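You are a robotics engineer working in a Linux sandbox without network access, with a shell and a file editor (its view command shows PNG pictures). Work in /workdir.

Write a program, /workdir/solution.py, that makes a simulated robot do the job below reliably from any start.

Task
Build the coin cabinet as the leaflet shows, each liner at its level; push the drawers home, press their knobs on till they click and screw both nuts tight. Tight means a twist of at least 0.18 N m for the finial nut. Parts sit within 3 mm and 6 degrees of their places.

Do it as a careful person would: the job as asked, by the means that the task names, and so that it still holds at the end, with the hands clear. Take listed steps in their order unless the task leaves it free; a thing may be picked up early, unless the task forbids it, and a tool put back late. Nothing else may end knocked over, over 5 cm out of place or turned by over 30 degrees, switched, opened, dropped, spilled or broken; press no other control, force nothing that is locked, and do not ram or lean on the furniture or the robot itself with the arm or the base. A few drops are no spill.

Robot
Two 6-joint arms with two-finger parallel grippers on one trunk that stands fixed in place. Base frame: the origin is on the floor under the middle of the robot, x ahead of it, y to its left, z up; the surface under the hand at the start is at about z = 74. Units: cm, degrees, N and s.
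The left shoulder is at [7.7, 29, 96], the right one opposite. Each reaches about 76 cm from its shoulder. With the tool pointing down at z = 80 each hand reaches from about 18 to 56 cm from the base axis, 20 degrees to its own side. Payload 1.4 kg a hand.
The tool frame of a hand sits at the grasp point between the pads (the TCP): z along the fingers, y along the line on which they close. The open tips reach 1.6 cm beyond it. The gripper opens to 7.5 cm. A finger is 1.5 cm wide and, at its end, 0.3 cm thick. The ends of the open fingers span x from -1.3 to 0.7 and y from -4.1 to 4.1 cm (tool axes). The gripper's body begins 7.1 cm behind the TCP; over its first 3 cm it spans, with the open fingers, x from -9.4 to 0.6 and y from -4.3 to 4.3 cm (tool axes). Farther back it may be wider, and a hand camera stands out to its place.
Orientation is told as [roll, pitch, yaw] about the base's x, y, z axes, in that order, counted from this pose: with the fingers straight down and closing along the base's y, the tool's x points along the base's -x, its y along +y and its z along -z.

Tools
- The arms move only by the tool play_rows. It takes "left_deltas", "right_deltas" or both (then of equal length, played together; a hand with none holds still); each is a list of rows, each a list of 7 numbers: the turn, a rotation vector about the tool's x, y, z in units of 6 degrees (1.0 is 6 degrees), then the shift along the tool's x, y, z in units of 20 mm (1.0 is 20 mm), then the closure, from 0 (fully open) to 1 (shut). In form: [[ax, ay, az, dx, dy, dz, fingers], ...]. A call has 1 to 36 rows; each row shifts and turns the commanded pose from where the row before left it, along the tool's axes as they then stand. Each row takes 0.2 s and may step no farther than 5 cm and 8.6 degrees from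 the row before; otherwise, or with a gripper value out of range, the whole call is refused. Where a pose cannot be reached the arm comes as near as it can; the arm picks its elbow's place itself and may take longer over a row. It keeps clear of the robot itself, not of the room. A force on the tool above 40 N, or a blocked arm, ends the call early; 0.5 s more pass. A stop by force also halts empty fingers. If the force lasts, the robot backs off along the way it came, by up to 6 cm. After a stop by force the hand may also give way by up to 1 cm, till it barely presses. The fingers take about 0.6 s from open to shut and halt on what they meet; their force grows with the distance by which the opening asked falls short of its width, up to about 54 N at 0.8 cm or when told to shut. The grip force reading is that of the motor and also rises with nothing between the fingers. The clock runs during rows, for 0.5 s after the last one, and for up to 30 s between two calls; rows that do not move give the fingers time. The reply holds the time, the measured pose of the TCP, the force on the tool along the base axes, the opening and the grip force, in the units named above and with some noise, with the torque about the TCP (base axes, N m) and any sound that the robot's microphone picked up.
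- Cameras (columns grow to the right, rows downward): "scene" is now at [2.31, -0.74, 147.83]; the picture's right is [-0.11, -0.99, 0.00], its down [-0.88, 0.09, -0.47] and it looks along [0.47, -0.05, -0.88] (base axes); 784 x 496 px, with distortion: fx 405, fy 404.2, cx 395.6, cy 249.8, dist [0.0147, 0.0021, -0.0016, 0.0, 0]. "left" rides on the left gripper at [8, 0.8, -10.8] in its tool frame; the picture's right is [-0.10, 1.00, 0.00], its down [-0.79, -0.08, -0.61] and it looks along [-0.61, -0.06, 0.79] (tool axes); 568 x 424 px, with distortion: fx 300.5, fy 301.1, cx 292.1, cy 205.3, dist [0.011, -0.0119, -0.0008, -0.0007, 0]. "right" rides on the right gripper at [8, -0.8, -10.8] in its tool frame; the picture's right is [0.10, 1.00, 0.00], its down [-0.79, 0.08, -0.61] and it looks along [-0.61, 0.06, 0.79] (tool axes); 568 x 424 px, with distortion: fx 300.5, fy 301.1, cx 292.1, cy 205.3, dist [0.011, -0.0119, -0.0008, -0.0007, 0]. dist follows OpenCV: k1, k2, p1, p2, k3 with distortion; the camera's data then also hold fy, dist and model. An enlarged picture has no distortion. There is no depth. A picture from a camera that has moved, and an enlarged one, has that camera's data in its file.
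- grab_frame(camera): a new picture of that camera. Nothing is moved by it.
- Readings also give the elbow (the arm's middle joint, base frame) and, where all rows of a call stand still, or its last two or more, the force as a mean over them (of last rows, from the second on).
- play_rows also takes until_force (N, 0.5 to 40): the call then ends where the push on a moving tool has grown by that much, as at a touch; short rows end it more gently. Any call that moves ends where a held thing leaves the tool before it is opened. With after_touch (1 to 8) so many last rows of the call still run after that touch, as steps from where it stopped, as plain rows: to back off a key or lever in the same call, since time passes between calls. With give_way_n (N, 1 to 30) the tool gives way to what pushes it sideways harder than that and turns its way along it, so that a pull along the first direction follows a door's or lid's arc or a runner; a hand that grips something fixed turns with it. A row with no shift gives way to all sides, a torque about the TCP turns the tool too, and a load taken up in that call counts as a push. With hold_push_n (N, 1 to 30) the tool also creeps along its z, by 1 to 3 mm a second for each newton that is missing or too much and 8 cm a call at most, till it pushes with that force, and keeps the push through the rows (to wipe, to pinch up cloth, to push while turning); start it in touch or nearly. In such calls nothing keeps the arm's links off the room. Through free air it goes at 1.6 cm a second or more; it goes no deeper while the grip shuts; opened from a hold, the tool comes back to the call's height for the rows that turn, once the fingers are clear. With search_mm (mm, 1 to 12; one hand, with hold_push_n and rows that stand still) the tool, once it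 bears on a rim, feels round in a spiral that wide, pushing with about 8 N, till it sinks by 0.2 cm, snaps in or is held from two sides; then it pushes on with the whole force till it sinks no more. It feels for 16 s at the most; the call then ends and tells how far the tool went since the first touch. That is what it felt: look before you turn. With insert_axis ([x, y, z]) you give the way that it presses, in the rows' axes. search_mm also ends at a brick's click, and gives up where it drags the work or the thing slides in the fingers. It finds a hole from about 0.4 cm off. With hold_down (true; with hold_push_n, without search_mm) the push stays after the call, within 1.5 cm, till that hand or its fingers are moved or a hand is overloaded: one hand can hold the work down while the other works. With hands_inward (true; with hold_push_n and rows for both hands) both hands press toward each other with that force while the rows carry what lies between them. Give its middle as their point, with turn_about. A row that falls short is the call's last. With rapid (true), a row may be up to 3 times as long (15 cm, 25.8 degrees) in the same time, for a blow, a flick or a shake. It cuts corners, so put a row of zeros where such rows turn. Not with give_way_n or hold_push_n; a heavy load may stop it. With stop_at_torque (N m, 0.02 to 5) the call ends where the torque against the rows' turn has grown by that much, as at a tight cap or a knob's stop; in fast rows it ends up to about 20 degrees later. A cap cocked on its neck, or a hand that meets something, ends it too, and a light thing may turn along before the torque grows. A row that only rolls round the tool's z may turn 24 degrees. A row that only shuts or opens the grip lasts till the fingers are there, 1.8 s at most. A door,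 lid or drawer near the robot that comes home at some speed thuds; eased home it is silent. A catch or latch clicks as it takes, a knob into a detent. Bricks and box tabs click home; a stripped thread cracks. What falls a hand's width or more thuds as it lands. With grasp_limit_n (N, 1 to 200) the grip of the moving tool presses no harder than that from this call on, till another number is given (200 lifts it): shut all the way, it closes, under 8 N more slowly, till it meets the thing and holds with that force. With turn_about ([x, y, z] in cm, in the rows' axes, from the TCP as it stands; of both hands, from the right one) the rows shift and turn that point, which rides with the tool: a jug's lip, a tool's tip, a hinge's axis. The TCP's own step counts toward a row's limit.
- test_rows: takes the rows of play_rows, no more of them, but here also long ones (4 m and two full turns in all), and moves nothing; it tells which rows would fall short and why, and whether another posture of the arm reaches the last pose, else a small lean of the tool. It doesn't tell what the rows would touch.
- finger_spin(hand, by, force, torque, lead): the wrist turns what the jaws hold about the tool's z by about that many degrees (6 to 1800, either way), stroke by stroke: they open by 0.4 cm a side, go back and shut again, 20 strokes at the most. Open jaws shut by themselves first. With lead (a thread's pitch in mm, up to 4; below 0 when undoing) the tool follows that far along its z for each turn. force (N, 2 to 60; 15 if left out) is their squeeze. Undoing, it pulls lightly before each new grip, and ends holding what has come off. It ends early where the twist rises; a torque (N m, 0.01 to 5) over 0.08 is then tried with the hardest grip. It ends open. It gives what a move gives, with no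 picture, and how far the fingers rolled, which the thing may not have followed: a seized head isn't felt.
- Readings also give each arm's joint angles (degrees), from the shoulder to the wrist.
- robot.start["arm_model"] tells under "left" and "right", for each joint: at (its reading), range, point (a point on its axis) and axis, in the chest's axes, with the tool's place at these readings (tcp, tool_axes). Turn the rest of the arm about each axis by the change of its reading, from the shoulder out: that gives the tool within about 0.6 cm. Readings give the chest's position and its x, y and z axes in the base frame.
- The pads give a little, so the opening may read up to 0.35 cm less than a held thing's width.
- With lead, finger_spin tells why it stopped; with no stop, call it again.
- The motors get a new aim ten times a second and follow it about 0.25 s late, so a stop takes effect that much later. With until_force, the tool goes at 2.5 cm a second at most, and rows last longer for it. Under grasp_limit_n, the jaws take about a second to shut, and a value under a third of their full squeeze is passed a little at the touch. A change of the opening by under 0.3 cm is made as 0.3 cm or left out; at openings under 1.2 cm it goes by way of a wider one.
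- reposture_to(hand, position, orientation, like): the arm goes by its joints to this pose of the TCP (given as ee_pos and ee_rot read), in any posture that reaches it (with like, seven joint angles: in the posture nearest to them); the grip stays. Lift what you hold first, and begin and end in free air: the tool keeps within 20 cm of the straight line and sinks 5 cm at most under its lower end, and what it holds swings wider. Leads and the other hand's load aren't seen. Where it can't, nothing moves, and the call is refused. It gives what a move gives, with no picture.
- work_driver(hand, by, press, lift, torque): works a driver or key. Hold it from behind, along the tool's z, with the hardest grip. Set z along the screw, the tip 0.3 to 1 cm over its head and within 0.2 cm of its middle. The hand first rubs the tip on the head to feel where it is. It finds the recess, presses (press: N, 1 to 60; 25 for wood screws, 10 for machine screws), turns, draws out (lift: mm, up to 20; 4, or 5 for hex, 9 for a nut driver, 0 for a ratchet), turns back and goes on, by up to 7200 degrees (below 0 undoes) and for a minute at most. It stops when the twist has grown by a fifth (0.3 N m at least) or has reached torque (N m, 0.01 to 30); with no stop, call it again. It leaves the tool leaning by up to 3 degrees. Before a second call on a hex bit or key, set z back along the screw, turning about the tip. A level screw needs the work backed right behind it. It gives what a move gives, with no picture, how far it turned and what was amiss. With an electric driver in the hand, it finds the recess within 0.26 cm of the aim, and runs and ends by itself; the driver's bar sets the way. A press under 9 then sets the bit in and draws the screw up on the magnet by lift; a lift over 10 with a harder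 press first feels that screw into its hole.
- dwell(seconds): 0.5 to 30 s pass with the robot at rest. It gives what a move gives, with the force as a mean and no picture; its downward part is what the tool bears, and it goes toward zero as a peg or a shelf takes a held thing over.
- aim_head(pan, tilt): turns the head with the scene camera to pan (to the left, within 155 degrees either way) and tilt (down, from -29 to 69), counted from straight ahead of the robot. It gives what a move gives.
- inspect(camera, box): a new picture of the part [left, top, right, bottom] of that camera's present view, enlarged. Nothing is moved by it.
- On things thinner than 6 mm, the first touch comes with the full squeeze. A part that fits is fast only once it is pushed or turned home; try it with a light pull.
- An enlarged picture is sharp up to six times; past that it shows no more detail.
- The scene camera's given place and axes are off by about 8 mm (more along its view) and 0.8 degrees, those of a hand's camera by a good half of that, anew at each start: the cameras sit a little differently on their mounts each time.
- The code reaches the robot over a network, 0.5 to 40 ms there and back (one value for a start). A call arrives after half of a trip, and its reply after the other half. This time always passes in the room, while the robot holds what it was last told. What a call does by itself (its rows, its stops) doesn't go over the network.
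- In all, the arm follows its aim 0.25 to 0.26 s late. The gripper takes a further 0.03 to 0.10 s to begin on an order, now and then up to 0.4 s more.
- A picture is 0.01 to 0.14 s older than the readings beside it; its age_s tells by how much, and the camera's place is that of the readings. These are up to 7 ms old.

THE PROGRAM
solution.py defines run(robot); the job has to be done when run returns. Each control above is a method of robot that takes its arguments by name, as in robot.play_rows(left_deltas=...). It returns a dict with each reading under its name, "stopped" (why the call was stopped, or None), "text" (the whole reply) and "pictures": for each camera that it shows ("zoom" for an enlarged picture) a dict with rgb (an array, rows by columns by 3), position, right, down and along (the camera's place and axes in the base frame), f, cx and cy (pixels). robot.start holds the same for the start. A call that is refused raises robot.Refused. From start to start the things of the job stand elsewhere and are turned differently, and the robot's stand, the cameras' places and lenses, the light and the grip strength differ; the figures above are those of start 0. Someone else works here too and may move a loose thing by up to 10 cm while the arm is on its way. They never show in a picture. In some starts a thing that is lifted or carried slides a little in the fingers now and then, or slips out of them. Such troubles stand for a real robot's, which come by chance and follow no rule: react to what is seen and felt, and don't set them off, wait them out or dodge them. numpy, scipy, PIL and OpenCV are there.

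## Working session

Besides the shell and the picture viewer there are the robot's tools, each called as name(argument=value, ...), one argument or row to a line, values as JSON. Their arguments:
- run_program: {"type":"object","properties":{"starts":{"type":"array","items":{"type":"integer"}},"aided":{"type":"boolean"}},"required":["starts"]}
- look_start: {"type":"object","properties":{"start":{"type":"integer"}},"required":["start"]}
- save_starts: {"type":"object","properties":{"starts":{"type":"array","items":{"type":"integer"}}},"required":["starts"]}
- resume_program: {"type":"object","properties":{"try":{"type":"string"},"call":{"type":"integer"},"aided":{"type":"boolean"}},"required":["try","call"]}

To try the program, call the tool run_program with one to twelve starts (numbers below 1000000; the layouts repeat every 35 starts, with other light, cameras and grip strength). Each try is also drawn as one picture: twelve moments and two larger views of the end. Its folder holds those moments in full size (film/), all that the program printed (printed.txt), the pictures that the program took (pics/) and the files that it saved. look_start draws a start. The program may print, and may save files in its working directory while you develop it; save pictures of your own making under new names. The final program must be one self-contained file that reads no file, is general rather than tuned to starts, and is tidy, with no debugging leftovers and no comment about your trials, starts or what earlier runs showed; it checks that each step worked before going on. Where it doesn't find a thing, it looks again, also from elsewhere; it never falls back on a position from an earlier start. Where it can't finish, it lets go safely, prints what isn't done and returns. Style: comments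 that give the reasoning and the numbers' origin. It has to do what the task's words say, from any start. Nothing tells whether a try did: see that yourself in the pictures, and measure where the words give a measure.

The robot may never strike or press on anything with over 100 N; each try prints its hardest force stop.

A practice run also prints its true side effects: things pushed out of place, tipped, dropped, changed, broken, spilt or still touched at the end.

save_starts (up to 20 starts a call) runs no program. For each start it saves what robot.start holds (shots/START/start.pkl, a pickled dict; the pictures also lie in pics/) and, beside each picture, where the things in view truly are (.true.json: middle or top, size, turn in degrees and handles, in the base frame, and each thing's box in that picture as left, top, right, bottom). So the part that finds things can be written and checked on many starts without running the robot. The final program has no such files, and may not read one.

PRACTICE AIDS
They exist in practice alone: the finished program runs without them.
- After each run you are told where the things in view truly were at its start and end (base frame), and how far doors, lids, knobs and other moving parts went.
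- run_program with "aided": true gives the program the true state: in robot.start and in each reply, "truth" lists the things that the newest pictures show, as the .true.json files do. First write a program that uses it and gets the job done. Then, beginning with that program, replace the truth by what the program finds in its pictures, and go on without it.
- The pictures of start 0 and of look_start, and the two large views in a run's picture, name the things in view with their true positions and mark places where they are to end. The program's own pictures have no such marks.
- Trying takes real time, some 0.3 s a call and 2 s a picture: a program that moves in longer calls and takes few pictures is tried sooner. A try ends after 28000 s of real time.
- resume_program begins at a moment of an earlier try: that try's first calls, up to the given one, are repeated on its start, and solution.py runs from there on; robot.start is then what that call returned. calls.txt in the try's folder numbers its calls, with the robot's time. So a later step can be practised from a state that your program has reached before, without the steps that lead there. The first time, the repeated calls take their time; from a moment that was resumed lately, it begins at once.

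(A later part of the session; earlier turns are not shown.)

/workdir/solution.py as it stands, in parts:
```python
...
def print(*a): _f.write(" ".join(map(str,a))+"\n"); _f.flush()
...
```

```bash
cd /workdir; cat src/c_vision.py src/d_kin.py
```

```text
# ---------------------------------------------------------------------------
# Seeing: the known shapes are laid over the pictures and pulled onto the edges in them.
# ---------------------------------------------------------------------------
class Body:
    """A part, a hand or a camera: a pose in its parent's frame and how well that is known."""

    def __init__(self, name, shape=None, T=None, cov=None, parent=None):
        self.name, self.shape, self.parent = name, shape, parent
        self.T = np.eye(4) if T is None else T
        self.cov = spread(1, 3) if cov is None else cov

    @property
    def world(self):
        return self.T if self.parent is None else self.parent.world @ self.T

    def attach(self, parent):
        world = self.world
        self.parent = parent
        self.T = world if parent is None else inv(parent.world) @ world

    def lineage(self):
        return [self] + ([] if self.parent is None else self.parent.lineage())


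def camera_pose(picture):
    axes = np.column_stack([picture['right'], picture['down'], picture['along']])
    return pose(picture['position'], Rotation.from_matrix(axes).as_matrix())


class View:
    """One picture with its lens. The camera is a Body, so that a fit can correct it."""

    def __init__(self, picture, camera):
        self.camera = camera
        self.rgb = np.ascontiguousarray(picture['rgb'])
        self.size = np.array(self.rgb.shape[1::-1])
        self.f = np.array([picture['f'], picture.get('fy', picture['f'])], float)
        self.centre = np.array([picture['cx'], picture['cy']], float) + PIXEL_CENTRE
        self.dist = np.array(picture.get('dist', np.zeros(5)), float)
        # A soft logarithm makes an edge in shadow count like one in the light.
        self.tone = np.log(cv2.GaussianBlur(self.rgb.astype(np.float32), (0, 0), 0.7) + 25.0)
        self.usable = np.zeros(self.rgb.shape[:2], np.uint8)
        self.usable[3:-5, 3:-3] = 1

    def project(self, points):
        """Pixels and depths of points in the base frame."""
        c = at(inv(self.camera.world), points)
        depth = c[..., 2]
        x, y = (np.clip(c[..., i] / np.maximum(depth, 0.1), -2, 2) for i in (0, 1))
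        k1, k2, p1, p2, k3 = self.dist
        r2 = np.minimum(x * x + y * y, 2.5)
        radial = 1 + r2 * (k1 + r2 * (k2 + r2 * k3))
        xd = x * radial + 2 * p1 * x * y + p2 * (r2 + 2 * x * x)
        yd = y * radial + p1 * (r2 + 2 * y * y) + 2 * p2 * x * y
        return np.stack([xd, yd], -1) * self.f + self.centre, depth

    def rays(self, pixels):
        K = np.array([[self.f[0], 0, self.centre[0]], [0, self.f[1], self.centre[1]], [0, 0, 1]])
        xy = cv2.undistortPoints(np.asarray(pixels, float).reshape(-1, 1, 2), K, self.dist)[:, 0]
        return unit(np.c_[xy, np.ones(len(xy))]) @ self.camera.world[:3, :3].T

    def on_level(self, pixels, z):
        """Where the rays through these pixels meet the level z."""
        d, eye = self.rays(pixels), self.camera.world[:3, 3]
        return eye + d * ((z - eye[2]) / d[:, 2:])

    def shows(self, pixels):
        px = np.rint(pixels).astype(int)
        ok = np.all((px >= 0) & (px < self.size), axis=-1)
        px = np.clip(px, 0, self.size - 1)
        return ok & (self.usable[px[..., 1], px[..., 0]] > 0)

    def sample(self, image, pixels):
        grid = np.asarray(pixels, np.float32)
        shape = grid.shape[:-1]
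        grid = grid.reshape(shape[0], -1, 2)
        out = cv2.remap(image, grid[..., 0], grid[..., 1], cv2.INTER_LINEAR, borderMode=cv2.BORDER_REPLICATE)
        return out.reshape(shape + image.shape[2:])


def hidden(points, eye, bodies):
    """Which points are cut off from the eye by a solid of one of the bodies."""
    out = np.zeros(len(points), bool)
    start = points + 0.04 * unit(eye - points)
    for body in bodies:
        back = inv(body.world)
        p = at(back, start)
        d = at(back, eye) - p
        d[np.abs(d) < 1e-9] = 1e-9
        lo, hi = body.shape.bounds
        a, b = (lo - p) / d, (hi - p) / d
        near = np.flatnonzero(~out & (np.maximum(np.minimum(a, b).max(1), 0) < np.minimum(np.maximum(a, b).min(1), 1)))
        if len(near):
            p, d = p[near, None], d[near, None]
            a, b = (body.shape.lo + 0.005 - p) / d, (body.shape.hi - 0.005 - p) / d
            out[near] = (np.maximum(np.minimum(a, b).max(2), 0) < np.minimum(np.maximum(a, b).min(2), 1)).any(1)
    return out


class Trace:
    """The visible outline of one body in one view, with the picture's edges across it."""

    def __init__(self, view, body, blockers, reach):
        self.view, self.body, self.reach = view, body, reach
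        T, eye = body.world, view.camera.world[:3, 3]
        local, along = body.shape.outline(at(inv(T), eye))
        points = at(T, local)
        px, depth = view.project(points)
        step = view.project(at(T, local + 0.02 * along))[0] - px
        length = np.linalg.norm(step, axis=1)
        per_cm = view.f[0] / np.maximum(depth, 1)
        # Edges seen end on tell nothing, and samples nearer than 3 pixels tell the same.
        keep = (depth > 2) & view.shows(px) & (length > 0.005 * per_cm)
        share = np.minimum(length / 0.02 * body.shape.step / 3.0, 1)
        keep &= np.diff(np.floor(np.cumsum(share)), prepend=0) > 0
        self.index = np.flatnonzero(keep)
        blockers = [b for b in blockers if b is not body or not isinstance(b.shape, Turned)]
        self.index = self.index[~hidden(points[self.index], eye, blockers)]
        self.local, self.pixels = local[self.index], px[self.index]
        self.count = len(self.index)
        if self.count:
            tangent = unit(step[self.index])
            self.normal = tangent[:, ::-1] * (1, -1)
            self.read_edges(tangent)

    def read_edges(self, tangent):
        view = self.view
        across = np.arange(-self.reach - 3, self.reach + 4)
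        line = self.pixels[:, None] + across[:, None] * self.normal[:, None]
        strip = line[:, :, None] + np.arange(-2, 3)[:, None] * tangent[:, None, None]
        tone = view.sample(view.tone, strip).mean(2)
        slope = (tone[:, 2:] - tone[:, :-2]) / 2
        grey = slope.mean(2, keepdims=True)
        # A change of hue counts more than one of brightness, which grain and shadows also make.
        power = np.sqrt(grey[..., 0] ** 2 + 2 * ((slope - grey) ** 2).sum(2))
        left, mid, right = power[:, 1:-3], power[:, 2:-2], power[:, 3:-1]
        crisp = mid - 0.7 * np.minimum(power[:, :-4], power[:, 4:])
        peak = (mid > left) & (mid >= right) & view.shows(line[:, 3:-3])
        self.strength = np.where(peak, np.clip((crisp - 0.006) / 0.03, 0, 1), 0)
        self.offset = across[3:-3] + 0.5 * (left - right) / np.minimum(left - 2 * mid + right, -1e-9) * peak

    def moved(self):
        """How far each sample now lies across its edge from where the picture was read."""
        return ((self.view.project(at(self.body.world, self.local))[0] - self.pixels) * self.normal).sum(1)

    def slopes(self, free):
        """Derivatives of moved() by the twists of the free bodies."""
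        view = self.view
        points = at(self.body.world, self.local)
        cam = view.camera.world
        c = at(inv(cam), points)
        n = self.normal * view.f
        g = (np.c_[n, -(n * c[:, :2]).sum(1) / c[:, 2]] / c[:, 2:]) @ cam[:3, :3].T
        J = np.zeros((self.count, 6 * len(free)))
        carried, carrying = self.body.lineage(), view.camera.lineage()
        for i, body in enumerate(free):
            sign = (body in carried) - (body in carrying)
            if sign:
                axes = np.eye(3) if body.parent is None else body.parent.world[:3, :3]
                J[:, 6 * i:6 * i + 6] = sign * np.c_[g @ axes, np.cross(points - body.world[:3, 3], g) @ axes]
        return J

    def match(self, width):
        """Per sample, the way to the likeliest edge within about width pixels, and its weight."""
        way = self.offset - self.moved()[:, None]
        merit = self.strength * np.exp(-0.5 * (way / width) ** 2)
        best = merit.argmax(1)
        rows = np.arange(self.count)
        return way[rows, best], merit[rows, best]


def coarse_search(traces, free, prior, rng):
    """The twist, drawn from the prior, under which most samples fall on edges."""
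    J = np.vstack([t.slopes(free) for t in traces])
    reach = traces[0].reach
    strength = np.vstack([t.strength for t in traces]).astype(np.float32)
    pick = rng.permutation(len(J))[:500]
    J, strength = J[pick], strength[pick]
    root = np.linalg.cholesky(prior)
    # Search along the few directions of the prior that move the outline most.
    _, gain, basis = np.linalg.svd(J @ root / math.sqrt(len(J)), full_matrices=False)
    basis = basis[gain > 0.5]
    if not len(basis):
        return np.zeros(len(prior))
    gain = gain[:len(basis)]
    A = (J @ root @ basis.T).astype(np.float32)
    rows = np.arange(len(J))[:, None] * (2 * reach + 3)
    draws = rng.normal(size=(len(basis), 2500)) * 1.3
    draws[:, 0] = 0
    for width in np.geomspace(max(reach / 8, 1.2), 1.0, 5):
        ridge = np.zeros_like(strength)
        for k in range(-int(3 * width), int(3 * width) + 1):
            moved = np.roll(strength, k, 1)
            moved[:, :max(k, 0)] = moved[:, moved.shape[1] + min(k, 0):] = 0
            ridge = np.maximum(ridge, moved * math.exp(-0.5 * (k / width) ** 2))
        ridge = np.pad(ridge, ((0, 0), (1, 1))).ravel()
        cols = np.clip(np.rint(A @ draws.astype(np.float32)).astype(int) + reach + 1, 0, 2 * reach + 2)
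        score = ridge[rows + cols].mean(0) - 0.002 * (draws ** 2).sum(0)
        elite = draws[:, np.argsort(-score)[:40]]
        draws = np.repeat(elite, 25, 1)
        draws += rng.normal(size=draws.shape) * np.minimum(0.7 * width / gain, 0.6)[:, None]
        draws[:, ::25] = elite
    return root @ basis.T @ elite[:, 0]


def fit(views, seen, free, blockers, search=True):
    """Correct the poses of the free bodies so that the seen ones lie on the views' edges.

    Returns for each seen body the share of its visible outline that found an edge and the
    number of samples that did. Each free body gets its new covariance as .found_cov.
    """
    rng = np.random.default_rng(0)
    start = [b.T.copy() for b in free]
    prior = block_diag(*[b.cov + 1e-12 * np.eye(6) for b in free])
    info = np.linalg.inv(prior)

    def trace(reach):
        traces = [Trace(v, b, blockers, reach) for v in views for b in seen]
        return [t for t in traces if t.count >= 3]

    def apply(twist):
        for i, body in enumerate(free):
            body.T = nudged(body.T, twist[6 * i:6 * i + 6])

    traces = trace(4)
    if traces and search:
        J = np.vstack([t.slopes(free) for t in traces])
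        doubt = np.percentile(np.sqrt(((J @ prior) * J).sum(1)), 85)
        if doubt > 0.8:
            traces = trace(int(np.clip(3 * doubt + 2, 5, 70)))
            apply(coarse_search(traces, free, prior, rng))
    H = info
    for widths in ((2.5, 2.0, 1.5), (1.5, 1.0, 1.0, 0.8, 0.8)):
        traces = trace(6)
        for width in widths:
            off = np.concatenate([gap(b.T, T) for b, T in zip(free, start)])
            H, pull = info.copy(), -info @ off
            for t in traces:
                way, weight = t.match(width)
                J = t.slopes(free)
                # Neighbouring samples share their errors: a trace counts as 40 samples at most.
                weight = weight * min(1, 40 / t.count) / EDGE_NOISE ** 2
                H += J.T @ (J * weight[:, None])
                pull += J.T @ (way * weight)
            apply(np.linalg.solve(H, pull))
    cov = np.linalg.inv(H)
    for i, body in enumerate(free):
        body.found_cov = cov[6 * i:6 * i + 6, 6 * i:6 * i + 6]
    return support(traces, seen)


def support(traces, seen):
    hits = {body: [0.0, 0] for body in seen}
    for t in traces:
        way, weight = t.match(1.0)
        hits[t.body][0] += ((np.abs(way) < 1.2) & (weight > 0.15)).sum()
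        hits[t.body][1] += t.count
    return {body: (good / max(total, 1), int(good)) for body, (good, total) in hits.items()}
# ---------------------------------------------------------------------------
# The arm's geometry, reduced from robot.start["arm_model"]. Joint vectors here are
# (azimuth, shoulder, elbow, wrist pitch, wrist yaw, roll) in degrees, the last two
# counted from a straight wrist with the camera under it. All functions take many at once.
# ---------------------------------------------------------------------------
SHOULDER_OUT, UPPER_ARM, FOREARM, FOREARM_BEND, WRIST_LINK = 2.0, 26.4, 25.22, 13.76, 7.4
TCP_FROM_WRIST = np.array([4.4, 0.0, 16.64])
JOINT_LOW = np.array([-100, -88, 2, -88, -88, -118.0])
JOINT_HIGH = np.array([100, 118, 175, 88, 88, 118.0])


def skeleton(q, base):
    """Shoulder, elbow, forearm's end and wrist centre as (..., 4, 3), and the tool's pose."""
    azimuth, shoulder, elbow, pitch, yaw, roll = np.moveaxis(np.radians(q), -1, 0)[..., None]
    out = np.cos(azimuth) * EX + np.sin(azimuth) * EY
    across = np.cos(azimuth) * EY - np.sin(azimuth) * EX

    def leaning(angle):
        return np.sin(angle) * out + np.cos(angle) * EZ

    link = leaning(shoulder + elbow + pitch)
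    steps = [base + SHOULDER_OUT * out, UPPER_ARM * leaning(shoulder),
             FOREARM * leaning(shoulder + elbow - math.radians(FOREARM_BEND)), WRIST_LINK * link]
    joints = np.cumsum(np.stack(steps, -2), -2)
    under = leaning(shoulder + elbow + pitch + np.pi / 2)
    z = np.cos(yaw) * link + np.sin(yaw) * across
    side = np.cos(yaw) * across - np.sin(yaw) * link
    T = np.zeros(np.shape(q)[:-1] + (4, 4))
    T[..., :3, 0] = np.cos(roll) * under + np.sin(roll) * side
    T[..., :3, 1] = np.cos(roll) * side - np.sin(roll) * under
    T[..., :3, 2] = z
    T[..., :3, 3] = joints[..., 3, :] + T[..., :3, :3] @ TCP_FROM_WRIST
    T[..., 3, 3] = 1
    return joints, T


def posture(T, base):
    """Joint angles for tool poses, and how many degrees they keep from the limits (< 0: beyond)."""
    x, z = T[..., :3, 0], T[..., :3, 2]
    wrist = T[..., :3, 3] - T[..., :3, :3] @ TCP_FROM_WRIST - base
    azimuth = np.arctan2(wrist[..., 1], wrist[..., 0])
    c, s = np.cos(azimuth), np.sin(azimuth)
    yaw = np.arcsin(np.clip(c * z[..., 1] - s * z[..., 0], -1, 1))
    lean = np.arctan2(c * z[..., 0] + s * z[..., 1], z[..., 2]) % (2 * np.pi)
    x_out, x_across = c * x[..., 0] + s * x[..., 1], c * x[..., 1] - s * x[..., 0]
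    x_link = np.sin(lean) * x_out + np.cos(lean) * x[..., 2]
    roll = np.arctan2(np.cos(yaw) * x_across - np.sin(yaw) * x_link, np.cos(lean) * x_out - np.sin(lean) * x[..., 2])
    r = np.hypot(wrist[..., 0], wrist[..., 1]) - SHOULDER_OUT - WRIST_LINK * np.sin(lean)
    h = wrist[..., 2] - WRIST_LINK * np.cos(lean)
    cos_bend = (r * r + h * h - UPPER_ARM ** 2 - FOREARM ** 2) / (2 * UPPER_ARM * FOREARM)
    bend = np.arccos(np.clip(cos_bend, -1, 1))
    shoulder = np.arctan2(r, h) - np.arctan2(FOREARM * np.sin(bend), UPPER_ARM + FOREARM * np.cos(bend))
    elbow = bend + math.radians(FOREARM_BEND)
    q = np.degrees(np.stack([azimuth, shoulder, elbow, lean - shoulder - elbow, yaw, roll], -1))
    slack = np.minimum(q - JOINT_LOW, JOINT_HIGH - q).min(-1)
    # Near full stretch a centimetre of reach counts like 5 degrees of a joint.
    return q, np.minimum(slack, 5 * (UPPER_ARM + FOREARM - np.hypot(r, h)))


def line(A, B, step=1.0, angle=5.0):
    """Poses from A (left out) straight to B, no farther apart than step (cm) and angle."""
    distance, turned = apart(A, B)
    n = max(1, math.ceil(distance / step), math.ceil(turned / angle))
    d = gap(B, A)
    return [nudged(A, d * i / n) for i in range(1, n + 1)]
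```

```bash
cd /workdir; cat src/e_find.py dev/lib.py dev/mk.sh dev/ex.py dev/e0.py
```

```text
# ---------------------------------------------------------------------------
# Finding things with no idea where they are: the head's pictures are redrawn as seen from
# straight above, and each part's upper face is tried at every place and turn.
# ---------------------------------------------------------------------------
MAP_CORNER, MAP_SIZE, MAP_STEP, POOL = np.array([12.0, -64.0]), (720, 1280), 0.1, 4
# Colours as log(red / green), log(blue / green) and log(green), less those of the table top,
# which takes out the light's and the camera's cast.
COLOURS = {'mahogany': (0.37, 0.0, -0.72), 'tray': (-0.13, 0.2, 0.0), 'green': (-0.76, -0.05, -0.27),
           'red': (0.73, 0.19, -0.9), 'blue': (-0.53, 0.75, -0.57), 'orange': (0.34, -0.47, -0.38)}
# For each kind: the height of the face that is searched for, and its colour.
FACES = {'left tray': (TRAY_HEIGHT, 'tray'), 'right tray': (TRAY_HEIGHT, 'tray'), 'plinth': (PLINTH_HEIGHT, 'mahogany'),
         'top': (TOP_THICKNESS, 'mahogany'), 'left side': (SIDE_HEIGHT, 'mahogany'), 'right side': (SIDE_HEIGHT, 'mahogany'),
         'back': (11.5, None), 'drawer': (1.2, None), 'board': (4.0, 'mahogany'),
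         **{colour: (0.55, colour) for colour in WELL_RADII}}


def log_colour(rgb):
    red, green, blue = np.moveaxis(np.log(np.asarray(rgb, np.float32) + 4), -1, 0)
    return np.stack([red - green, blue - green, green], -1)


def likeness(colour, name):
    return np.exp(-0.5 * (((colour - np.float32(COLOURS[name])) / np.float32((0.1, 0.1, 0.5))) ** 2).sum(-1))


def cell_of(xy):
    return (np.asarray(xy)[..., :2] - MAP_CORNER) / MAP_STEP


def fill_hull(image, pixels, value=1):
    """Paint the convex hull of (column, row) points."""
    hull = cv2.convexHull(np.rint(np.clip(pixels, -5000, 5000) * 8).astype(np.int32))
    cv2.fillConvexPoly(image, hull, value, cv2.LINE_8, 3)


def corners(lo, hi):
    return np.array(list(itertools.product(*zip(lo, hi))))


class Overview:
    """The head camera's pictures of the whole table, coarsest first."""

    def __init__(self, views):
        self.views, self.eye = views, views[0].camera.world[:3, 3]
        self.maps, self.table = {}, 0
        colour = self.from_above(TABLE_Z)[::5, ::5].reshape(-1, 3)
        wood = (colour[:, 0] > 0.15) & (colour[:, 0] < 0.55) & (colour[:, 1] < -0.25) & (colour[:, 2] > 4.2)
        self.maps, self.table = {}, np.median(colour[wood], 0)

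    def from_above(self, level):
        level = round(level, 1)
        if level not in self.maps:
            # The way from the table into a picture is smooth: it is worked out at every 8th cell.
            cells = np.moveaxis(np.mgrid[3.5:MAP_SIZE[0]:8, 3.5:MAP_SIZE[1]:8], 0, -1)
            points = np.dstack([cells * MAP_STEP + MAP_CORNER, np.full(cells.shape[:2], level)])
            rgb = np.zeros(MAP_SIZE + (3,), np.uint8)
            for view in self.views:
                pixels = cv2.resize(view.project(points)[0].astype(np.float32), MAP_SIZE[::-1])
                shown = cv2.remap(view.usable, pixels, None, cv2.INTER_NEAREST) > 0
                np.copyto(rgb, view.sample(view.rgb, pixels), where=shown[..., None])
            self.maps[level] = log_colour(rgb) - self.table
        return self.maps[level]

    def flattened(self, points, level):
        """The cells, as (column, row), on which points fall in the view from above."""
        return cell_of(self.eye + (points - self.eye) * ((level - self.eye[2]) / (points[:, 2:] - self.eye[2])))[:, ::-1]

    def layers(self, level, material):
        """Pooled maps of edges in 8 directions, then of the material, then of its absence."""
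        colour = self.from_above(level)
        smooth = cv2.GaussianBlur(colour * np.float32((1.5, 1.5, 1)), (0, 0), 1.0)
        dx, dy = (cv2.Sobel(smooth, -1, *order, scale=1 / 8) for order in ((0, 1), (1, 0)))
        xx, yy, xy = ((a * b) @ np.ones(3, np.float32) for a, b in ((dx, dx), (dy, dy), (dx, dy)))
        layers = []
        for k in range(8):
            c, s = math.cos(k * np.pi / 8), math.sin(k * np.pi / 8)
            across, along = s * s * xx - 2 * s * c * xy + c * c * yy, c * c * xx + 2 * s * c * xy + s * s * yy
            edge = np.clip((np.sqrt(np.abs(across)) - np.sqrt(np.abs(along)) - 0.015) / 0.04, 0, 1)
            layers.append(cv2.dilate(edge, np.ones((7, 7))))
        like = cv2.blur(likeness(colour, material), (5, 5)) if material else 0 * xx
        return np.rint(100 * np.array(layers + [like, 1 - like])[:, ::POOL, ::POOL]).astype(np.int16)

    def guesses(self, kind, foot, yaws, count, near=None):
        """The poses at which the kind's upper face matches best, within near = (point, radius)."""
        shape, (height, material) = SHAPES[kind], FACES[kind]
        on_face = np.flatnonzero(np.abs(shape.points[:, 2] - height) < 1e-6)
        on_face = on_face[np.linspace(0, len(on_face) - 1, 90).astype(int)]
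        lo, hi = shape.points[on_face, :2].min(0), shape.points[on_face, :2].max(0)
        inset = np.minimum(0.8, (hi - lo) / 2)
        rim = np.array([(a, b) for a in np.linspace(0, 1, 9) for b in np.linspace(0, 1, 9) if {a, b} & {0, 1}])
        spots = np.vstack([shape.points[on_face, :2], lo + inset + rim * (hi - lo - 2 * inset), lo - 0.8 + rim * (hi - lo + 1.6)])
        headings = np.arctan2(shape.along[on_face, 1], shape.along[on_face, 0])
        pad = 66
        layers = np.pad(self.layers(foot + height, material), ((0, 0), (pad, pad), (pad, pad)))
        rows, columns = np.array(MAP_SIZE) // POOL
        scores = np.zeros((len(yaws), rows, columns), np.int16)
        for score, yaw in zip(scores, np.radians(yaws)):
            cells = np.rint(spots @ turn(yaw * EZ)[:2, :2].T / (MAP_STEP * POOL)).astype(int) + pad
            which = np.r_[np.rint((headings + yaw) * 8 / np.pi).astype(int) % 8, [8] * len(rim), [9] * len(rim)]
            for k, (i, j) in zip(which, cells):
                score += layers[k, i:i + rows, j:j + columns]
        places = np.moveaxis(np.mgrid[:rows, :columns], 0, -1) * MAP_STEP * POOL + MAP_CORNER
        if near is not None:
            scores[:, np.linalg.norm(places - near[0][:2], axis=-1) > near[1]] = 0
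        found = []
        for _ in range(count):
            k, i, j = np.unravel_index(scores.argmax(), scores.shape)
            found.append(flat_pose(*places[i, j], foot, yaws[k]))
            scores[np.abs(wrap(yaws - yaws[k])) < 15, max(i - 4, 0):i + 5, max(j - 4, 0):j + 5] = 0
        return found

    def brass(self, level, known):
        """How much each cell looks like brass: as red as the table, but far less blue."""
        colour = cv2.GaussianBlur(self.from_above(level), (0, 0), 0.8)
        mask = np.clip((-colour[..., 1] - 0.15) / 0.2, 0, 1) * np.clip((0.3 - colour[..., 0]) / 0.08, 0, 1)
        # The glints are white; they lie inside the patches.
        mask = cv2.morphologyEx(mask, cv2.MORPH_CLOSE, cv2.getStructuringElement(cv2.MORPH_ELLIPSE, (7, 7)))
        for body in known:
            for lo, hi in zip(body.shape.lo, body.shape.hi):
                fill_hull(mask, self.flattened(at(body.world, corners(lo - 0.1, hi + 0.1)), level), 0)
        return mask

    def silhouette(self, body, level, corner, size):
        patch = np.zeros(size, np.float32)
        ring = np.array([(math.cos(a), math.sin(a), 0) for a in np.linspace(0, 2 * np.pi, 16, endpoint=False)])
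        rings = [self.flattened(at(body.world, r * ring + z * EZ), level) - corner[::-1] for z, r in body.shape.profile]
        for a, b in zip(rings, rings[1:]):
            fill_hull(patch, np.vstack([a, b]))
        return patch
import itertools, math, pickle, sys, time
import cv2, numpy as np
from scipy.linalg import block_diag
from scipy.spatial.transform import Rotation
np.set_printoptions(precision=2,suppress=True,linewidth=170)
for f in ('a_math','b_parts','c_vision','d_kin','e_find'): exec(open(f'/workdir/src/{f}.py').read())
def draw(view,bodies,blockers=None,sc=1):
    im=cv2.resize(view.rgb[...,::-1].copy(),None,fx=sc,fy=sc,interpolation=cv2.INTER_CUBIC)
    for b in bodies:
        t=Trace(view,b,blockers if blockers is not None else bodies,4)
        if not t.count: continue
        way,w=t.match(1.0)
        for p,a,c in zip(t.pixels,way,w):
            cv2.circle(im,tuple(int(v) for v in np.rint(((p+0.5)*sc-0.5)*16)),16,(0,255,0) if abs(a)<1.2 and c>0.15 else (255,0,255),-1,cv2.LINE_AA,4)
    return im
def tile(ims,cols,name):
    h=max(i.shape[0] for i in ims); w=max(i.shape[1] for i in ims)
    T=[np.pad(i,((0,h-i.shape[0]),(0,w-i.shape[1]),(0,0))) for i in ims]
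    while len(T)%cols: T.append(T[0]*0)
    cv2.imwrite(f'/workdir/v/{name}.png',np.vstack([np.hstack(T[i:i+cols]) for i in range(0,len(T),cols)]))
#!/bin/bash
# usage: mk.sh experiment.py : throw-away solution = libs + experiment
cd /workdir
{ echo "import itertools, math, pickle, sys, time"; echo "import cv2, numpy as np"; echo "from scipy.linalg import block_diag"; echo "from scipy.spatial.transform import Rotation"; cat src/a_math.py src/d_kin.py dev/ex.py $1; } > solution.py
import numpy as np, cv2, pickle, os, time
_f=open("dbg.txt","w")
def print(*a): _f.write(" ".join(map(str,a))+"\n"); _f.flush()
from scipy.spatial.transform import Rotation as Ro
np.set_printoptions(precision=2,suppress=True,linewidth=160)
R0=np.diag([-1.,1,-1])
def Rof(rpy): return Ro.from_euler('xyz',rpy,degrees=True).as_matrix()@R0
def rpy(R): return Ro.from_matrix(R@R0).as_euler('xyz',degrees=True)
class X:
    def __init__(s,robot):
        s.r=robot; s.last=robot.start; s.cmd={h:s.pose(h) for h in('left','right')}; s.g={'left':0,'right':0}; s.log=[]
    def pose(s,h): return np.array(s.last[h+'_ee_pos']),Rof(s.last[h+'_ee_rot'])
    def go(s,h,p,R,g=None,step=3.,ang=7.,hold=0,**k):
        if g is not None: s.g[h]=g
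        if np.shape(R)==(3,): R=Rof(R)
        p=np.array(p,float); p0,Ra=s.cmd[h]
        rv=Ro.from_matrix(Ra.T@R).as_rotvec()
        n=int(max(1,np.ceil(np.linalg.norm(p-p0)/step),np.ceil(np.degrees(np.linalg.norm(rv))/ang)))
        rows=[]
        for i in range(n):
            Ri=Ra@Ro.from_rotvec(rv*i/n).as_matrix()
            rows.append([*(np.degrees(rv)/n/6),*(Ri.T@(p-p0)/n/2),s.g[h]])
        rows+=[[0]*6+[s.g[h]]]*hold
        t=time.time()
        for i in range(0,len(rows),36):
            s.last=s.r.play_rows(**{h+'_deltas':[[float(v) for v in r] for r in rows[i:i+36]]},**k)
        s.cmd[h]=(p,R); q,Q=s.pose(h)
        extra={k:v for k,v in s.last.items() if k not in s.r.start and k not in('truth',) and 'joints allow' not in k}
        if extra: print('   EXTRA',extra)
        if np.linalg.norm(q-p)>1 or np.degrees(Ro.from_matrix(Q@R.T).magnitude())>3: s.cmd[h]=(q,Q)
        print(h,'cmd',p,rpy(R),'err',q-p,np.degrees(Ro.from_matrix(Q@R.T).as_rotvec()),'F',s.last[h+'_wrist_force'],'open',s.last[h+'_opening'],s.last['stopped'],'rows',len(rows),'t',s.last['t'],'real %.1f'%(time.time()-t))
    def pic(s,cam,box=None,tag=''):
        t=time.time()
        r=s.r.grab_frame(camera=cam) if box is None else s.r.inspect(camera=cam,box=[int(b) for b in box])
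        p=r['pictures'][cam if box is None else 'zoom']
        s.log.append(dict(cam=cam,tag=tag,pic=p,read={k:v for k,v in s.last.items() if k!='pictures'},truth=r.get('truth')))
        print('pic',len(s.log)-1,cam,tag,p['rgb'].shape,'real %.1f'%(time.time()-t))
        return p
    def save(s): pickle.dump((s.r.start,s.log),open('log.pkl','wb'))
def pr(p,X):
    d=np.array(X)-p['position']; z=d@p['along']
    return np.array([p['cx']+p['f']*(d@p['right'])/z,p['cy']+p['f']*(d@p['down'])/z])
BL=np.array([6,30,96.]); BR=np.array([6,-30,96.])
def gq(x,h,q1,g=None):
    base=BL if h=='left' else BR
    q0=posture(pose(*x.cmd[h]),base)[0]; q1=np.array(q1,float)
    n=int(np.abs(q1-q0).max()/3)+1
    P=skeleton(np.linspace(q0,q1,n+1),base)[1]
    if g is not None: x.g[h]=g
    rows=[]
    for A,B in zip(P,P[1:]):
        D=inv(A)@B; rows.append([*np.degrees(rotvec(D))/6,*D[:3,3]/2,x.g[h]])
    for i in range(0,n,36): x.last=x.r.play_rows(**{h+'_deltas':[[float(v) for v in r] for r in rows[i:i+36]]})
    x.cmd[h]=(P[-1][:3,3],P[-1][:3,:3])
    print(h,'q',q1,'got',posture(pose(*x.pose(h)),base)[0],{k:v for k,v in x.last.items() if k not in x.r.start and 'joints allow' not in k})
```

View /workdir/start0/pics/000_scene.png

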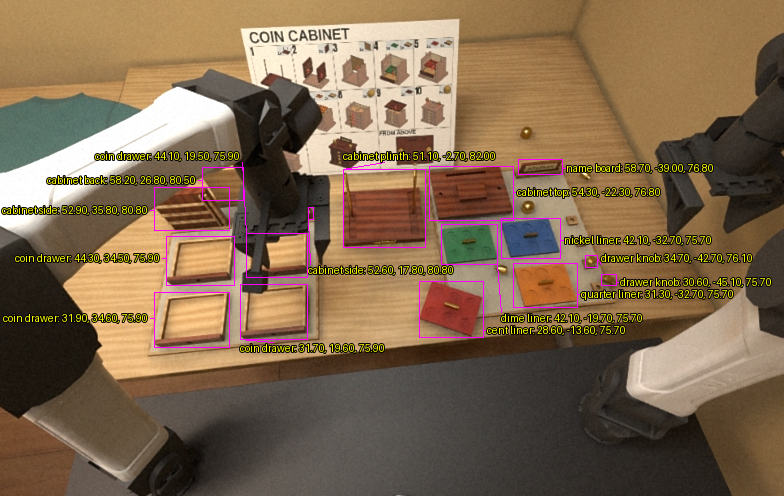

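```bash
cd /workdir; ls v | head -80; ls runs; ls runs/007_start0 runs/007_start0/* | head -40; cat dev/f1.py dev/e1.py; cat dev/g3.py dev/k2.py
```

```text
a.png
b.png
camfit.pkl
m0.png
m12.png
m18.png
m24.png
m30.png
m6.png
state.pkl
002_start1
004_start0
005_start0
006_start0
007_start0
007_start1
007_start10
007_start11
007_start2
007_start3
007_start4
007_start5
007_start6
007_start7
007_start8
007_start9
008_start0
009_start0
010_start0
runs/007_start0/calls.txt
runs/007_start0/film.png
runs/007_start0/log.pkl
runs/007_start0/printed.txt
runs/007_start0/solution.py

runs/007_start0:
calls.txt
film
film.png
log.pkl
pics
printed.txt
solution.py

runs/007_start0/film:
00_0s.png
01_0s.png
02_5s.png
03_5s.png
04_5s.png
05_5s.png
06_5s.png
07_5s.png
08_5s.png
09_5s.png
10_6s.png
11_6s.png

runs/007_start0/pics:
000_left.json
000_left.png
000_right.json
000_right.png
000_scene.json
000_scene.png
005_scene.json
005_scene.png
006_zoom.json
006_zoom.png
exec(open('/workdir/dev/lib.py').read())
def tool(r,h): return pose(r[h+'_ee_pos'],Rotation.from_euler('xyz',r[h+'_ee_rot'],degrees=True).as_matrix()@np.diag([-1.,1,-1]))
ZI=[1.6,0,-1.5,-3]; ZO=[1.6,0.3,-1,-2.3,-3.6,-4.9]
P=dict(i0=-0.5,i1=-1.9,i2=-3.3,i3=-4.8,o0=0.2,o1=0.45,o2=0.7,o3=1.2,o4=1.75,o5=2.25,b=2.65,zb=-6.3,zt=1.6,half=3.85,xs=0.65)
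def shape(P):
    s=Shape(); s.solid((5,6),(0,1),(50,51)); h=P['half']
    for k in (-1,1):
        zi=[P['zt']]+ZI[1:]; zo=[P['zt']]+ZO[1:]
        pts=[(P['i%d'%i],k*h,z) for i,z in enumerate(zi)][::-1]+[(0.65,k*h,P['zt'])][:0]
        for a,b in zip(pts,pts[1:]): s.edge(a,b)
        pts=[(P['xs']+(1.6-z)*0.046,k*(h+P['o%d'%i]),z) for i,z in enumerate(zo)]
        for a,b in zip(pts,pts[1:]): s.edge(a,b)
        s.edge((P['i0'],k*h,P['zt']),(P['xs'],k*h,P['zt']))
    return s
import builtins
SAMPLE_STEP=0.1
V=[]
for i in range(35):
    s=pickle.load(open(f'shots/{i}/start.pkl','rb'))
    for h in ('left','right'):
        M=inv(tool(s,h))@camera_pose(s['pictures'][h]); c=Body(h,T=M.copy(),cov=spread(0.5,0.5)); v=View(s['pictures'][h],c); v.M=M; V.append(v)
F=Body('f',shape(P)); keys=[k for k in P if k not in('zt',)]; P0=dict(P)
for v in V: v.tone=np.log(cv2.GaussianBlur(np.repeat(np.clip(v.rgb.max(2,keepdims=True),55,120),3,2).astype(np.float32),(0,0),0.7)+25)
for it,width in enumerate((4,3,2,1.5,1.5,1.2,1,1,1,1,1,1,1,1,1,1,0.8,0.8,0.8,0.8)):
    F.shape=shape(P)
    if it in(0,4):
        for v in V: v.camera.T=v.M.copy(); v.sup=fit([v],[F],[v.camera],[])[F]
    Sk=[shape({**P,k:P[k]+1e-4}) for k in keys]; nf=6*len(V); N=nf+len(keys); H=np.zeros((N,N)); pull=np.zeros(N); res=[]
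    for j,k in enumerate(keys): H[nf+j,nf+j]+=1/.3**2; pull[nf+j]-=(P[k]-P0[k])/.3**2
    for i,v in enumerate(V):
        inf=np.linalg.inv(v.camera.cov); H[6*i:6*i+6,6*i:6*i+6]+=inf; pull[6*i:6*i+6]-=inf@gap(v.camera.T,v.M)
        t=Trace(v,F,[],8); way,w=t.match(width); w=w*min(1,4/t.count)/.16
        Jp=t.slopes([F,v.camera]); Js=[Jp[:,6:]]; cols=list(range(6*i,6*i+6))
        for j,s in enumerate(Sk):
            if s.points.shape==F.shape.points.shape: Js.append((((s.points-F.shape.points)[t.index]/1e-4)*Jp[:,:3]).sum(1)[:,None]); cols.append(nf+j)
        J=np.hstack(Js); H[np.ix_(cols,cols)]+=J.T@(J*w[:,None]); pull[cols]+=J.T@(way*w); res+=list(way[w>.2])
    x=np.linalg.solve(H,pull)
    for i,v in enumerate(V): v.camera.T=nudged(v.camera.T,x[6*i:6*i+6])
    for j,k in enumerate(keys): P[k]+=x[nf+j]
    print(it,len(res),np.std(res))
print({k:round(float(v),3) for k,v in P.items()})
D=np.array([gap(v.camera.T,v.M) for v in V])*[1,1,1,57.3,57.3,57.3]
for k in (0,1): print('mean',D[k::2].mean(0),'sd',D[k::2].std(0),'start0',D[k], np.mean([v.M for v in V[k::2]],0).round(4).tolist())
print(np.array([v.sup[0] for v in V]))
print(np.sqrt(np.diag(V[0].camera.found_cov))*[1,1,1,57,57,57])
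F.shape=shape(P); tile([draw(V[i],[F],[],1.5)[150:] for i in (0,1,6,9)],2,'a')
BL=np.array([6,30,96.]); BR=np.array([6,-30,96.])
def gq(x,h,q1,g=None):
    base=BL if h=='left' else BR
    q0=posture(pose(*x.cmd[h]),base)[0]; q1=np.array(q1,float)
    n=int(np.abs(q1-q0).max()/3)+1
    P=skeleton(np.linspace(q0,q1,n+1),base)[1]
    if g is not None: x.g[h]=g
    rows=[]
    for A,B in zip(P,P[1:]):
        D=inv(A)@B; rows.append([*np.degrees(rotvec(D))/6,*D[:3,3]/2,x.g[h]])
    for i in range(0,n,36): x.last=x.r.play_rows(**{h+'_deltas':[[float(v) for v in r] for r in rows[i:i+36]]})
    x.cmd[h]=(P[-1][:3,3],P[-1][:3,:3])
    print(h,'q',q1,'got',posture(pose(*x.pose(h)),base)[0],{k:v for k,v in x.last.items() if k not in x.r.start and 'joints allow' not in k})
def run(robot):
    x=X(robot)
    gq(x,'right',[-10,-30,95,80,0,0]); gq(x,'left',[10,-30,95,80,0,0])
    x.last=robot.aim_head(pan=0,tilt=58)
    p=x.pic('scene',tag='all'); c=pr(p,[38,5,104]); box=[c[0]-150,c[1]-95,c[0]+150,c[1]+95]
    x.pic('scene',box,tag='bg')
    for g in (0,1):
      for a in (38,83,128,173,-7,-52,-97,-142):
        xa=np.array([np.cos(np.radians(a)),0,np.sin(np.radians(a))]); z=np.array([0,-1.,0])
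        T=pose(np.array([38,-5,104])+4.4*xa,np.c_[xa,np.cross(z,xa),z]); q,s=posture(T,BL); print(a,q,s)
        if s<1: continue
        gq(x,'left',q,g); x.pic('scene',box,tag='hand'); x.pic('left',tag='own')
    x.save()
exec(open('/workdir/dev/lib.py').read()); exec(open('/workdir/dev/geo.py').read())
import json
G.update(tlx=17,tly=15.5,trx=17,tr_y=15.6,dz=1.7,pz=1.4,px=6.6,ox=6.1)
G.update(json.load(open('dev/G.json'))); G.update(tr_y=16.0,trx=17.2,tlx=17.2,tly=15.5,sm=0.5)
B,views,H=pickle.load(open('v/state.pkl','rb'))
V=views[1:]+H
cams=[views[0].camera]+[v.camera for v in H]
fixed={'sz','bz','fz','f0','rz','nz','nx','ny','tz0','fw','bw','bt','sx','lx','ly','tz','kz','py','px','oy','ox','plx'}
keys=[k for k in G if k not in fixed]; G0=dict(G)
def setS(G):
    S=shapes(G)
    for b in B: b.shape=S[b.name]
    return S
from scipy.linalg import solve
B[-1].T[1,3]=-29.6
for b,(x,y) in zip(B,((51.1,-2.7),(52.9+.3,35.8),(52.6+.3,17.8),(58.2,26.8),(27.1,34.67),(26.9,19.67),(39.5,34.57),(39.3,19.57),(42.1,-19.7),(42.1,-32.7),(31.3,-32.7),(28.6,-13.6),(54.3,-22.3),(58.7,-39))):
    b.T[:2,3]=x,y; b.cov=spread((.005,.005,.001),(.005,.005,.5))
B[-2].T[:2,3]=42.97,26.95
start=[b.T.copy() for b in B]
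for it,width in enumerate((4,4,3,3,2.5,2,1.5,1.2,1,1,1,0.8,0.8)):
    S=setS(G); eps=1e-4
    Sk=[shapes({**G,k:G[k]+eps}) for k in keys]; shapes(G)
    free=B+cams; nf=6*len(free); N=nf+len(keys)+2
    Hm=np.zeros((N,N)); pull=np.zeros(N); res=[]
    for i,b in enumerate(B):
        inf=np.linalg.inv(b.cov); Hm[6*i:6*i+6,6*i:6*i+6]+=inf; pull[6*i:6*i+6]-=inf@gap(b.T,start[i])
    for i in range(len(B),len(free)): Hm[6*i:6*i+6,6*i:6*i+6]+=np.linalg.inv(spread(0.3,0.7))
    for j,k in enumerate(keys): Hm[nf+j,nf+j]+=1/0.3**2; pull[nf+j]-=(G[k]-G0[k])/0.3**2
    Hm[-2:,-2:]+=np.eye(2)*1e6
    for v in V:
        for b in B:
            t=Trace(v,b,B,10)
            if t.count<3: continue
            way,w=t.match(width); w=w*min(1,100/t.count)/0.16
            Jp=t.slopes([b,v.camera]); eye=at(inv(b.world),v.camera.world[:3,3]); base=b.shape.outline(eye)[0]
            cols=list(range(6*B.index(b),6*B.index(b)+6))+list(range(6*free.index(v.camera),6*free.index(v.camera)+6)); Js=[Jp]
            for j,s in enumerate(Sk):
                p=s[b.name].outline(eye)[0]
                if p.shape!=base.shape: continue
                d=(p-base)[t.index]/eps
                if np.abs(d).max()>1e-6: Js.append(((d@b.world[:3,:3].T)*Jp[:,:3]).sum(1)[:,None]); cols.append(nf+j)
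            J=np.hstack(Js); Hm[np.ix_(cols,cols)]+=J.T@(J*w[:,None]); pull[cols]+=J.T@(way*w); res+=list(way[w>0.5])
    x=solve(Hm,pull)
    for i,b in enumerate(free): b.T=nudged(b.T,x[6*i:6*i+6])
    for j,k in enumerate(keys): G[k]+=x[nf+j]
    print(it,len(res),np.std(res),np.median(np.abs(res)),flush=True)
sd=np.sqrt(np.diag(np.linalg.inv(Hm)))
print({k:(round(float(G[k]),3),round(float(sd[nf+j]),3)) for j,k in enumerate(keys)})
json.dump(G,open('dev/G.json','w')); setS(G)
for b in B: print(b.name,b.T[:3,3],round(yaw_of(b.T),2))
pickle.dump([(v.e['cam'],v.e['read'],camera_pose(v.e['pic']),v.camera.T,np.linalg.inv(Hm)[6*free.index(v.camera):,6*free.index(v.camera):][:6,:6]) for v in H],open('v/camfit.pkl','wb'))
tile([draw(views[i],B) for i in (4,8,11,12)],2,'a')
tile([draw(H[i],B) for i in range(0,len(H),6)],3,'b')
exec(open('/workdir/dev/lib.py').read())
from scipy.optimize import least_squares
D=pickle.load(open('v/camfit.pkl','rb'))
def tool(r,h): return pose(r[h+'_ee_pos'],Rotation.from_euler('xyz',r[h+'_ee_rot'],degrees=True).as_matrix()@np.diag([-1.,1,-1]))
for h,mo in (('left',[0.15,-0.2,-0.32]),('right',[-0.53,0.13,0.95])):
    E=[d for d in D if d[0]==h]; base=np.array([6,30 if h=='left' else -30,96.])
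    Q=np.array([posture(tool(d[1],h),base)[0] for d in E]); M=[inv(tool(d[1],h))@d[2] for d in E]
    for name,on in (('off',[]),('shift',[0]),('shift+tilt',[0,1]),('shift+gain',[0,2]),('shift+sin',[0,3]),('shift+sag',[0,4]),('all',[0,1,2,3,4])):
        def pred(x):
            q=Q+x[6:12]+(2 in on)*x[17:23]*(Q-Q.mean(0))/57+(3 in on)*(x[23:29]*np.sin(np.radians(2*Q))+x[29:35]*np.cos(np.radians(2*Q)))
            J,T=skeleton(Q,base)
            if 4 in on:
                c=T[:,:3,3]-8*T[:,:3,2]-4*T[:,:3,0]
                for k,j in ((1,0),(2,1),(3,2)): q[:,k]+=x[35+k]*((c-J[:,j])[:,0]*np.cos(np.radians(Q[:,0]))+(c-J[:,j])[:,1]*np.sin(np.radians(Q[:,0])))/30
            T=skeleton(q,base)[1]; Bs=pose(base+x[12:15]*(0 in on),turn(np.radians([x[15],x[16],0])*(1 in on)))@pose(-base)
            return [Bs@t@nudged(m,x[:6]) for t,m in zip(T,M)]
        R=lambda x: np.array([gap(e[3],p) for e,p in zip(E,pred(x))])*[1,1,1,57.3,57.3,57.3]
        r=least_squares(lambda x: np.r_[(R(x)*[10,10,10,4,4,4]).ravel(),(x[:3]-mo)/.1,x[3:6]*57/.3,x[6:12]/2,x[12:]/1],np.zeros(39),loss='soft_l1')
        print(h,name,'rms',np.sqrt((R(r.x)**2).mean(0)),'med',np.median(np.abs(R(r.x)),0)); 
        if name!='all': print('    ',r.x[:6]*[1,1,1,57,57,57],r.x[6:12],r.x[12:][np.abs(r.x[12:])>1e-4])
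```

```bash
cd /workdir; ls runs/007_start0/pics; cat runs/007_start0/solution.py | tail -25; cat dev/t2.py; python -c "
import pickle
s=pickle.load(open('shots/0/start.pkl','rb')); print(s.keys()); print(s['arm_model']['left'])"
```

```text
000_left.json
000_left.png
000_right.json
000_right.png
000_scene.json
000_scene.png
005_scene.json
005_scene.png
006_zoom.json
006_zoom.png
007_zoom.json
007_zoom.png
008_zoom.json
008_zoom.png
009_zoom.json
009_zoom.png
010_zoom.json
010_zoom.png
011_zoom.json
011_zoom.png
012_zoom.json
012_zoom.png
013_zoom.json
013_zoom.png
014_zoom.json
014_zoom.png
015_zoom.json
015_zoom.png
016_zoom.json
016_zoom.png
017_zoom.json
017_zoom.png
        if extra: print('   EXTRA',extra)
        if np.linalg.norm(q-p)>1 or np.degrees(Ro.from_matrix(Q@R.T).magnitude())>3: s.cmd[h]=(q,Q)
        print(h,'cmd',p,rpy(R),'err',q-p,np.degrees(Ro.from_matrix(Q@R.T).as_rotvec()),'F',s.last[h+'_wrist_force'],'open',s.last[h+'_opening'],s.last['stopped'],'rows',len(rows),'t',s.last['t'],'real %.1f'%(time.time()-t))
    def pic(s,cam,box=None,tag=''):
        t=time.time()
        r=s.r.grab_frame(camera=cam) if box is None else s.r.inspect(camera=cam,box=[int(b) for b in box])
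        p=r['pictures'][cam if box is None else 'zoom']
        s.log.append(dict(cam=cam,tag=tag,pic=p,read={k:v for k,v in s.last.items() if k!='pictures'},truth=r.get('truth')))
        print('pic',len(s.log)-1,cam,tag,p['rgb'].shape,'real %.1f'%(time.time()-t))
        return p
    def save(s): pickle.dump((s.r.start,s.log),open('log.pkl','wb'))
def pr(p,X):
    d=np.array(X)-p['position']; z=d@p['along']
    return np.array([p['cx']+p['f']*(d@p['right'])/z,p['cy']+p['f']*(d@p['down'])/z])
def run(robot):
    x=X(robot)
    x.go('left',[22,48,103],[0,0,0])
    x.go('right',[20,-46,103],[0,0,0])
    x.last=robot.aim_head(pan=0,tilt=58)
    p=x.pic('scene',tag='all')
    for cx in range(110,784-80,170):
        for cy in (150,250,350):
            x.pic('scene',[cx-98,cy-62,cx+98,cy+62],tag='tile')
    for l in x.log: l['pic']['rgb']=cv2.imencode('.jpg',l['pic']['rgb'],[1,97])[1]
    x.save()
exec(open('/workdir/dev/lib.py').read()); exec(open('/workdir/dev/geo.py').read())
import json
G.update(json.load(open('dev/G.json'))); S=shapes(G)
B,_,_=pickle.load(open('v/state.pkl','rb'))
for b in B: b.shape=S[b.name]
st,L=pickle.load(open('runs/008_start0/log.pkl','rb'))
cam=Body('scene',T=camera_pose(L[0]['pic']),cov=spread(0.8,0.8))
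vs=[View(L[i]['pic'],cam) for i in (0,1)]
fit(vs[:1],B,[cam],B); cam.cov=spread(.3,.2); fit(vs,B,[cam],B); print(gap(cam.T,camera_pose(L[0]['pic'])))
def tool(r,h): return pose(r[h+'_ee_pos'],Rotation.from_euler('xyz',r[h+'_ee_rot'],degrees=True).as_matrix()@np.diag([-1.,1,-1]))
base=np.array([6,30,96.]); off=np.array([-0.17,-0.02,0.4,-1.2,0.04,1.88])
st_=0.1; ax=[np.arange(-12,12,st_),np.arange(-8,8,st_),np.arange(-24,3,st_)]
out=[]
for op in (7.5,0):
    P=np.stack(np.meshgrid(*ax,indexing='ij'),-1).reshape(-1,3).astype(np.float32); idx=np.arange(len(P))
    for e in L:
        if e['tag']!='hand' or abs(e['read']['left_opening']-op)>1: continue
        v=View(e['pic'],cam); rgb=v.rgb.astype(int); m=((rgb[...,0]-rgb[...,2])<22)&(rgb.max(2)<140)&(np.abs(rgb-L[1]['pic']['rgb']).max(2)>14)
        m=cv2.dilate(cv2.morphologyEx(m.astype(np.uint8),cv2.MORPH_CLOSE,np.ones((5,5))),np.ones((3,3)))
        T=skeleton(posture(tool(e['read'],'left'),base)[0]+off,base)[1]
        px=np.rint(v.project(at(T,P[idx]))[0]).astype(int); ins=np.all((px>=0)&(px<v.size),1); pc=np.clip(px,0,v.size-1)
        idx=idx[~ins|(m[pc[:,1],pc[:,0]]>0)]
        if op==0 and len(out)==2:
            # side view rectified onto tool plane y=0
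            g=np.stack(np.meshgrid(ax[2],ax[0]),-1); Q=np.stack([g[...,1],0*g[...,0],g[...,0]],-1)
            side=v.sample(v.rgb,v.project(at(T,Q))[0])
    V=np.zeros(len(P),bool); V[idx]=1; V=V.reshape([len(a) for a in ax])
    out+= [(V.sum(1),ax[2],ax[0]),(V.sum(0),ax[2],ax[1])]
    for z in (1.2,0.5,0,-1,-2,-3,-4,-5,-6,-7,-8,-9,-10,-11,-12,-14):
        s=V[:,:,np.argmin(np.abs(ax[2]-z))]; i,j=np.nonzero(s)
        if len(i): print(op,'z',z,'x %.1f %.1f y %.1f %.1f'%(ax[0][i.min()],ax[0][i.max()],ax[1][j.min()],ax[1][j.max()]))
ims=[]
for a,u,w in out+[(side,ax[2],ax[0])]:
    im=cv2.cvtColor(np.where(a>0,150-np.clip(a,0,100),255).astype(np.uint8),cv2.COLOR_GRAY2BGR) if a.ndim==2 else cv2.convertScaleAbs(a[...,::-1].copy(),alpha=1.6)
    im=cv2.resize(im,None,fx=2.5,fy=2.5)
    for k in range(int(u[0]),int(u[-1])+1): x=int((k-u[0])*25+1); cv2.line(im,(x,0),(x,999),(0,0,255) if k%5==0 else (200,200,0),1) if k%1==0 else 0; cv2.putText(im,str(k),(x,12),0,.4,(0,0,0)) if k%2==0 else 0
    for k in range(int(w[0]),int(w[-1])+1): x=int((k-w[0])*25+1); cv2.line(im,(0,x),(999,x),(0,0,255) if k%5==0 else (200,200,0),1); cv2.putText(im,str(k),(0,x),0,.4,(0,0,0))
    ims.append(im)
tile([ims[2],ims[4],ims[1],ims[3]],2,'a')
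dict_keys(['stopped', 'text', 't', 'left_ee_pos', 'left_ee_rot', 'left_wrist_force', 'left_torque', 'left_opening', 'left_grasp_force', 'left_joint angles', 'left_elbow', 'right_ee_pos', 'right_ee_rot', 'right_wrist_force', 'right_torque', 'right_opening', 'right_grasp_force', 'right_joint angles', 'right_elbow', 'chest position', 'chest axes', 'head pan, tilt', 'pictures', 'arm_model'])
{'at': [31.32, 16.28, 0.0, 89.83, 73.7, 89.62, 31.09], 'range': [[-148.0, 173.0], [-88.0, 118.0], [0.0, 0.0], [2.0, 175.0], [-88.0, 88.0], [2.0, 178.0], [-118.0, 118.0]], 'point': [[6.0, 30.0, -4.09], [7.71, 28.96, 0.0], [7.71, 28.96, 0.0], [14.03, 25.11, 25.34], [35.56, 12.01, 24.31], [38.96, 9.95, 16.92], [35.58, 11.97, 13.38]], 'axis': [[0.0, 0.0, -1.0], [0.5198, 0.8543, 0.0], [0.0, 0.0, 0.0], [0.5198, 0.8543, 0.0], [0.5198, 0.8543, 0.0], [0.8543, -0.5198, 0.0034], [0.0005, 0.0073, 1.0]], 'slides': [False, False, False, False, False, False, False], 'tcp': [31.17, 11.89, 0.28], 'tool_axes': [[-1.0, 0.0041, 0.0005], [0.0041, 1.0, -0.0074], [-0.0005, -0.0073, -1.0]]}
```

```bash
cd /workdir; python - <<'E'
import cv2,numpy as np
ims=[cv2.imread(f'runs/007_start{i}/pics/005_scene.png')[20:400,60:724] for i in range(6)]
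cv2.imwrite('v/a.png',np.vstack([np.hstack(ims[i:i+2]) for i in (0,2,4)]))
E
```

```text
[ WARN:0@0.050] global loadsave.cpp:275 findDecoder imread_('runs/007_start2/pics/005_scene.png'): can't open/read file: check file path/integrity
Traceback (most recent call last):
  File "<stdin>", line 2, in <module>
TypeError: 'NoneType' object is not subscriptable
```

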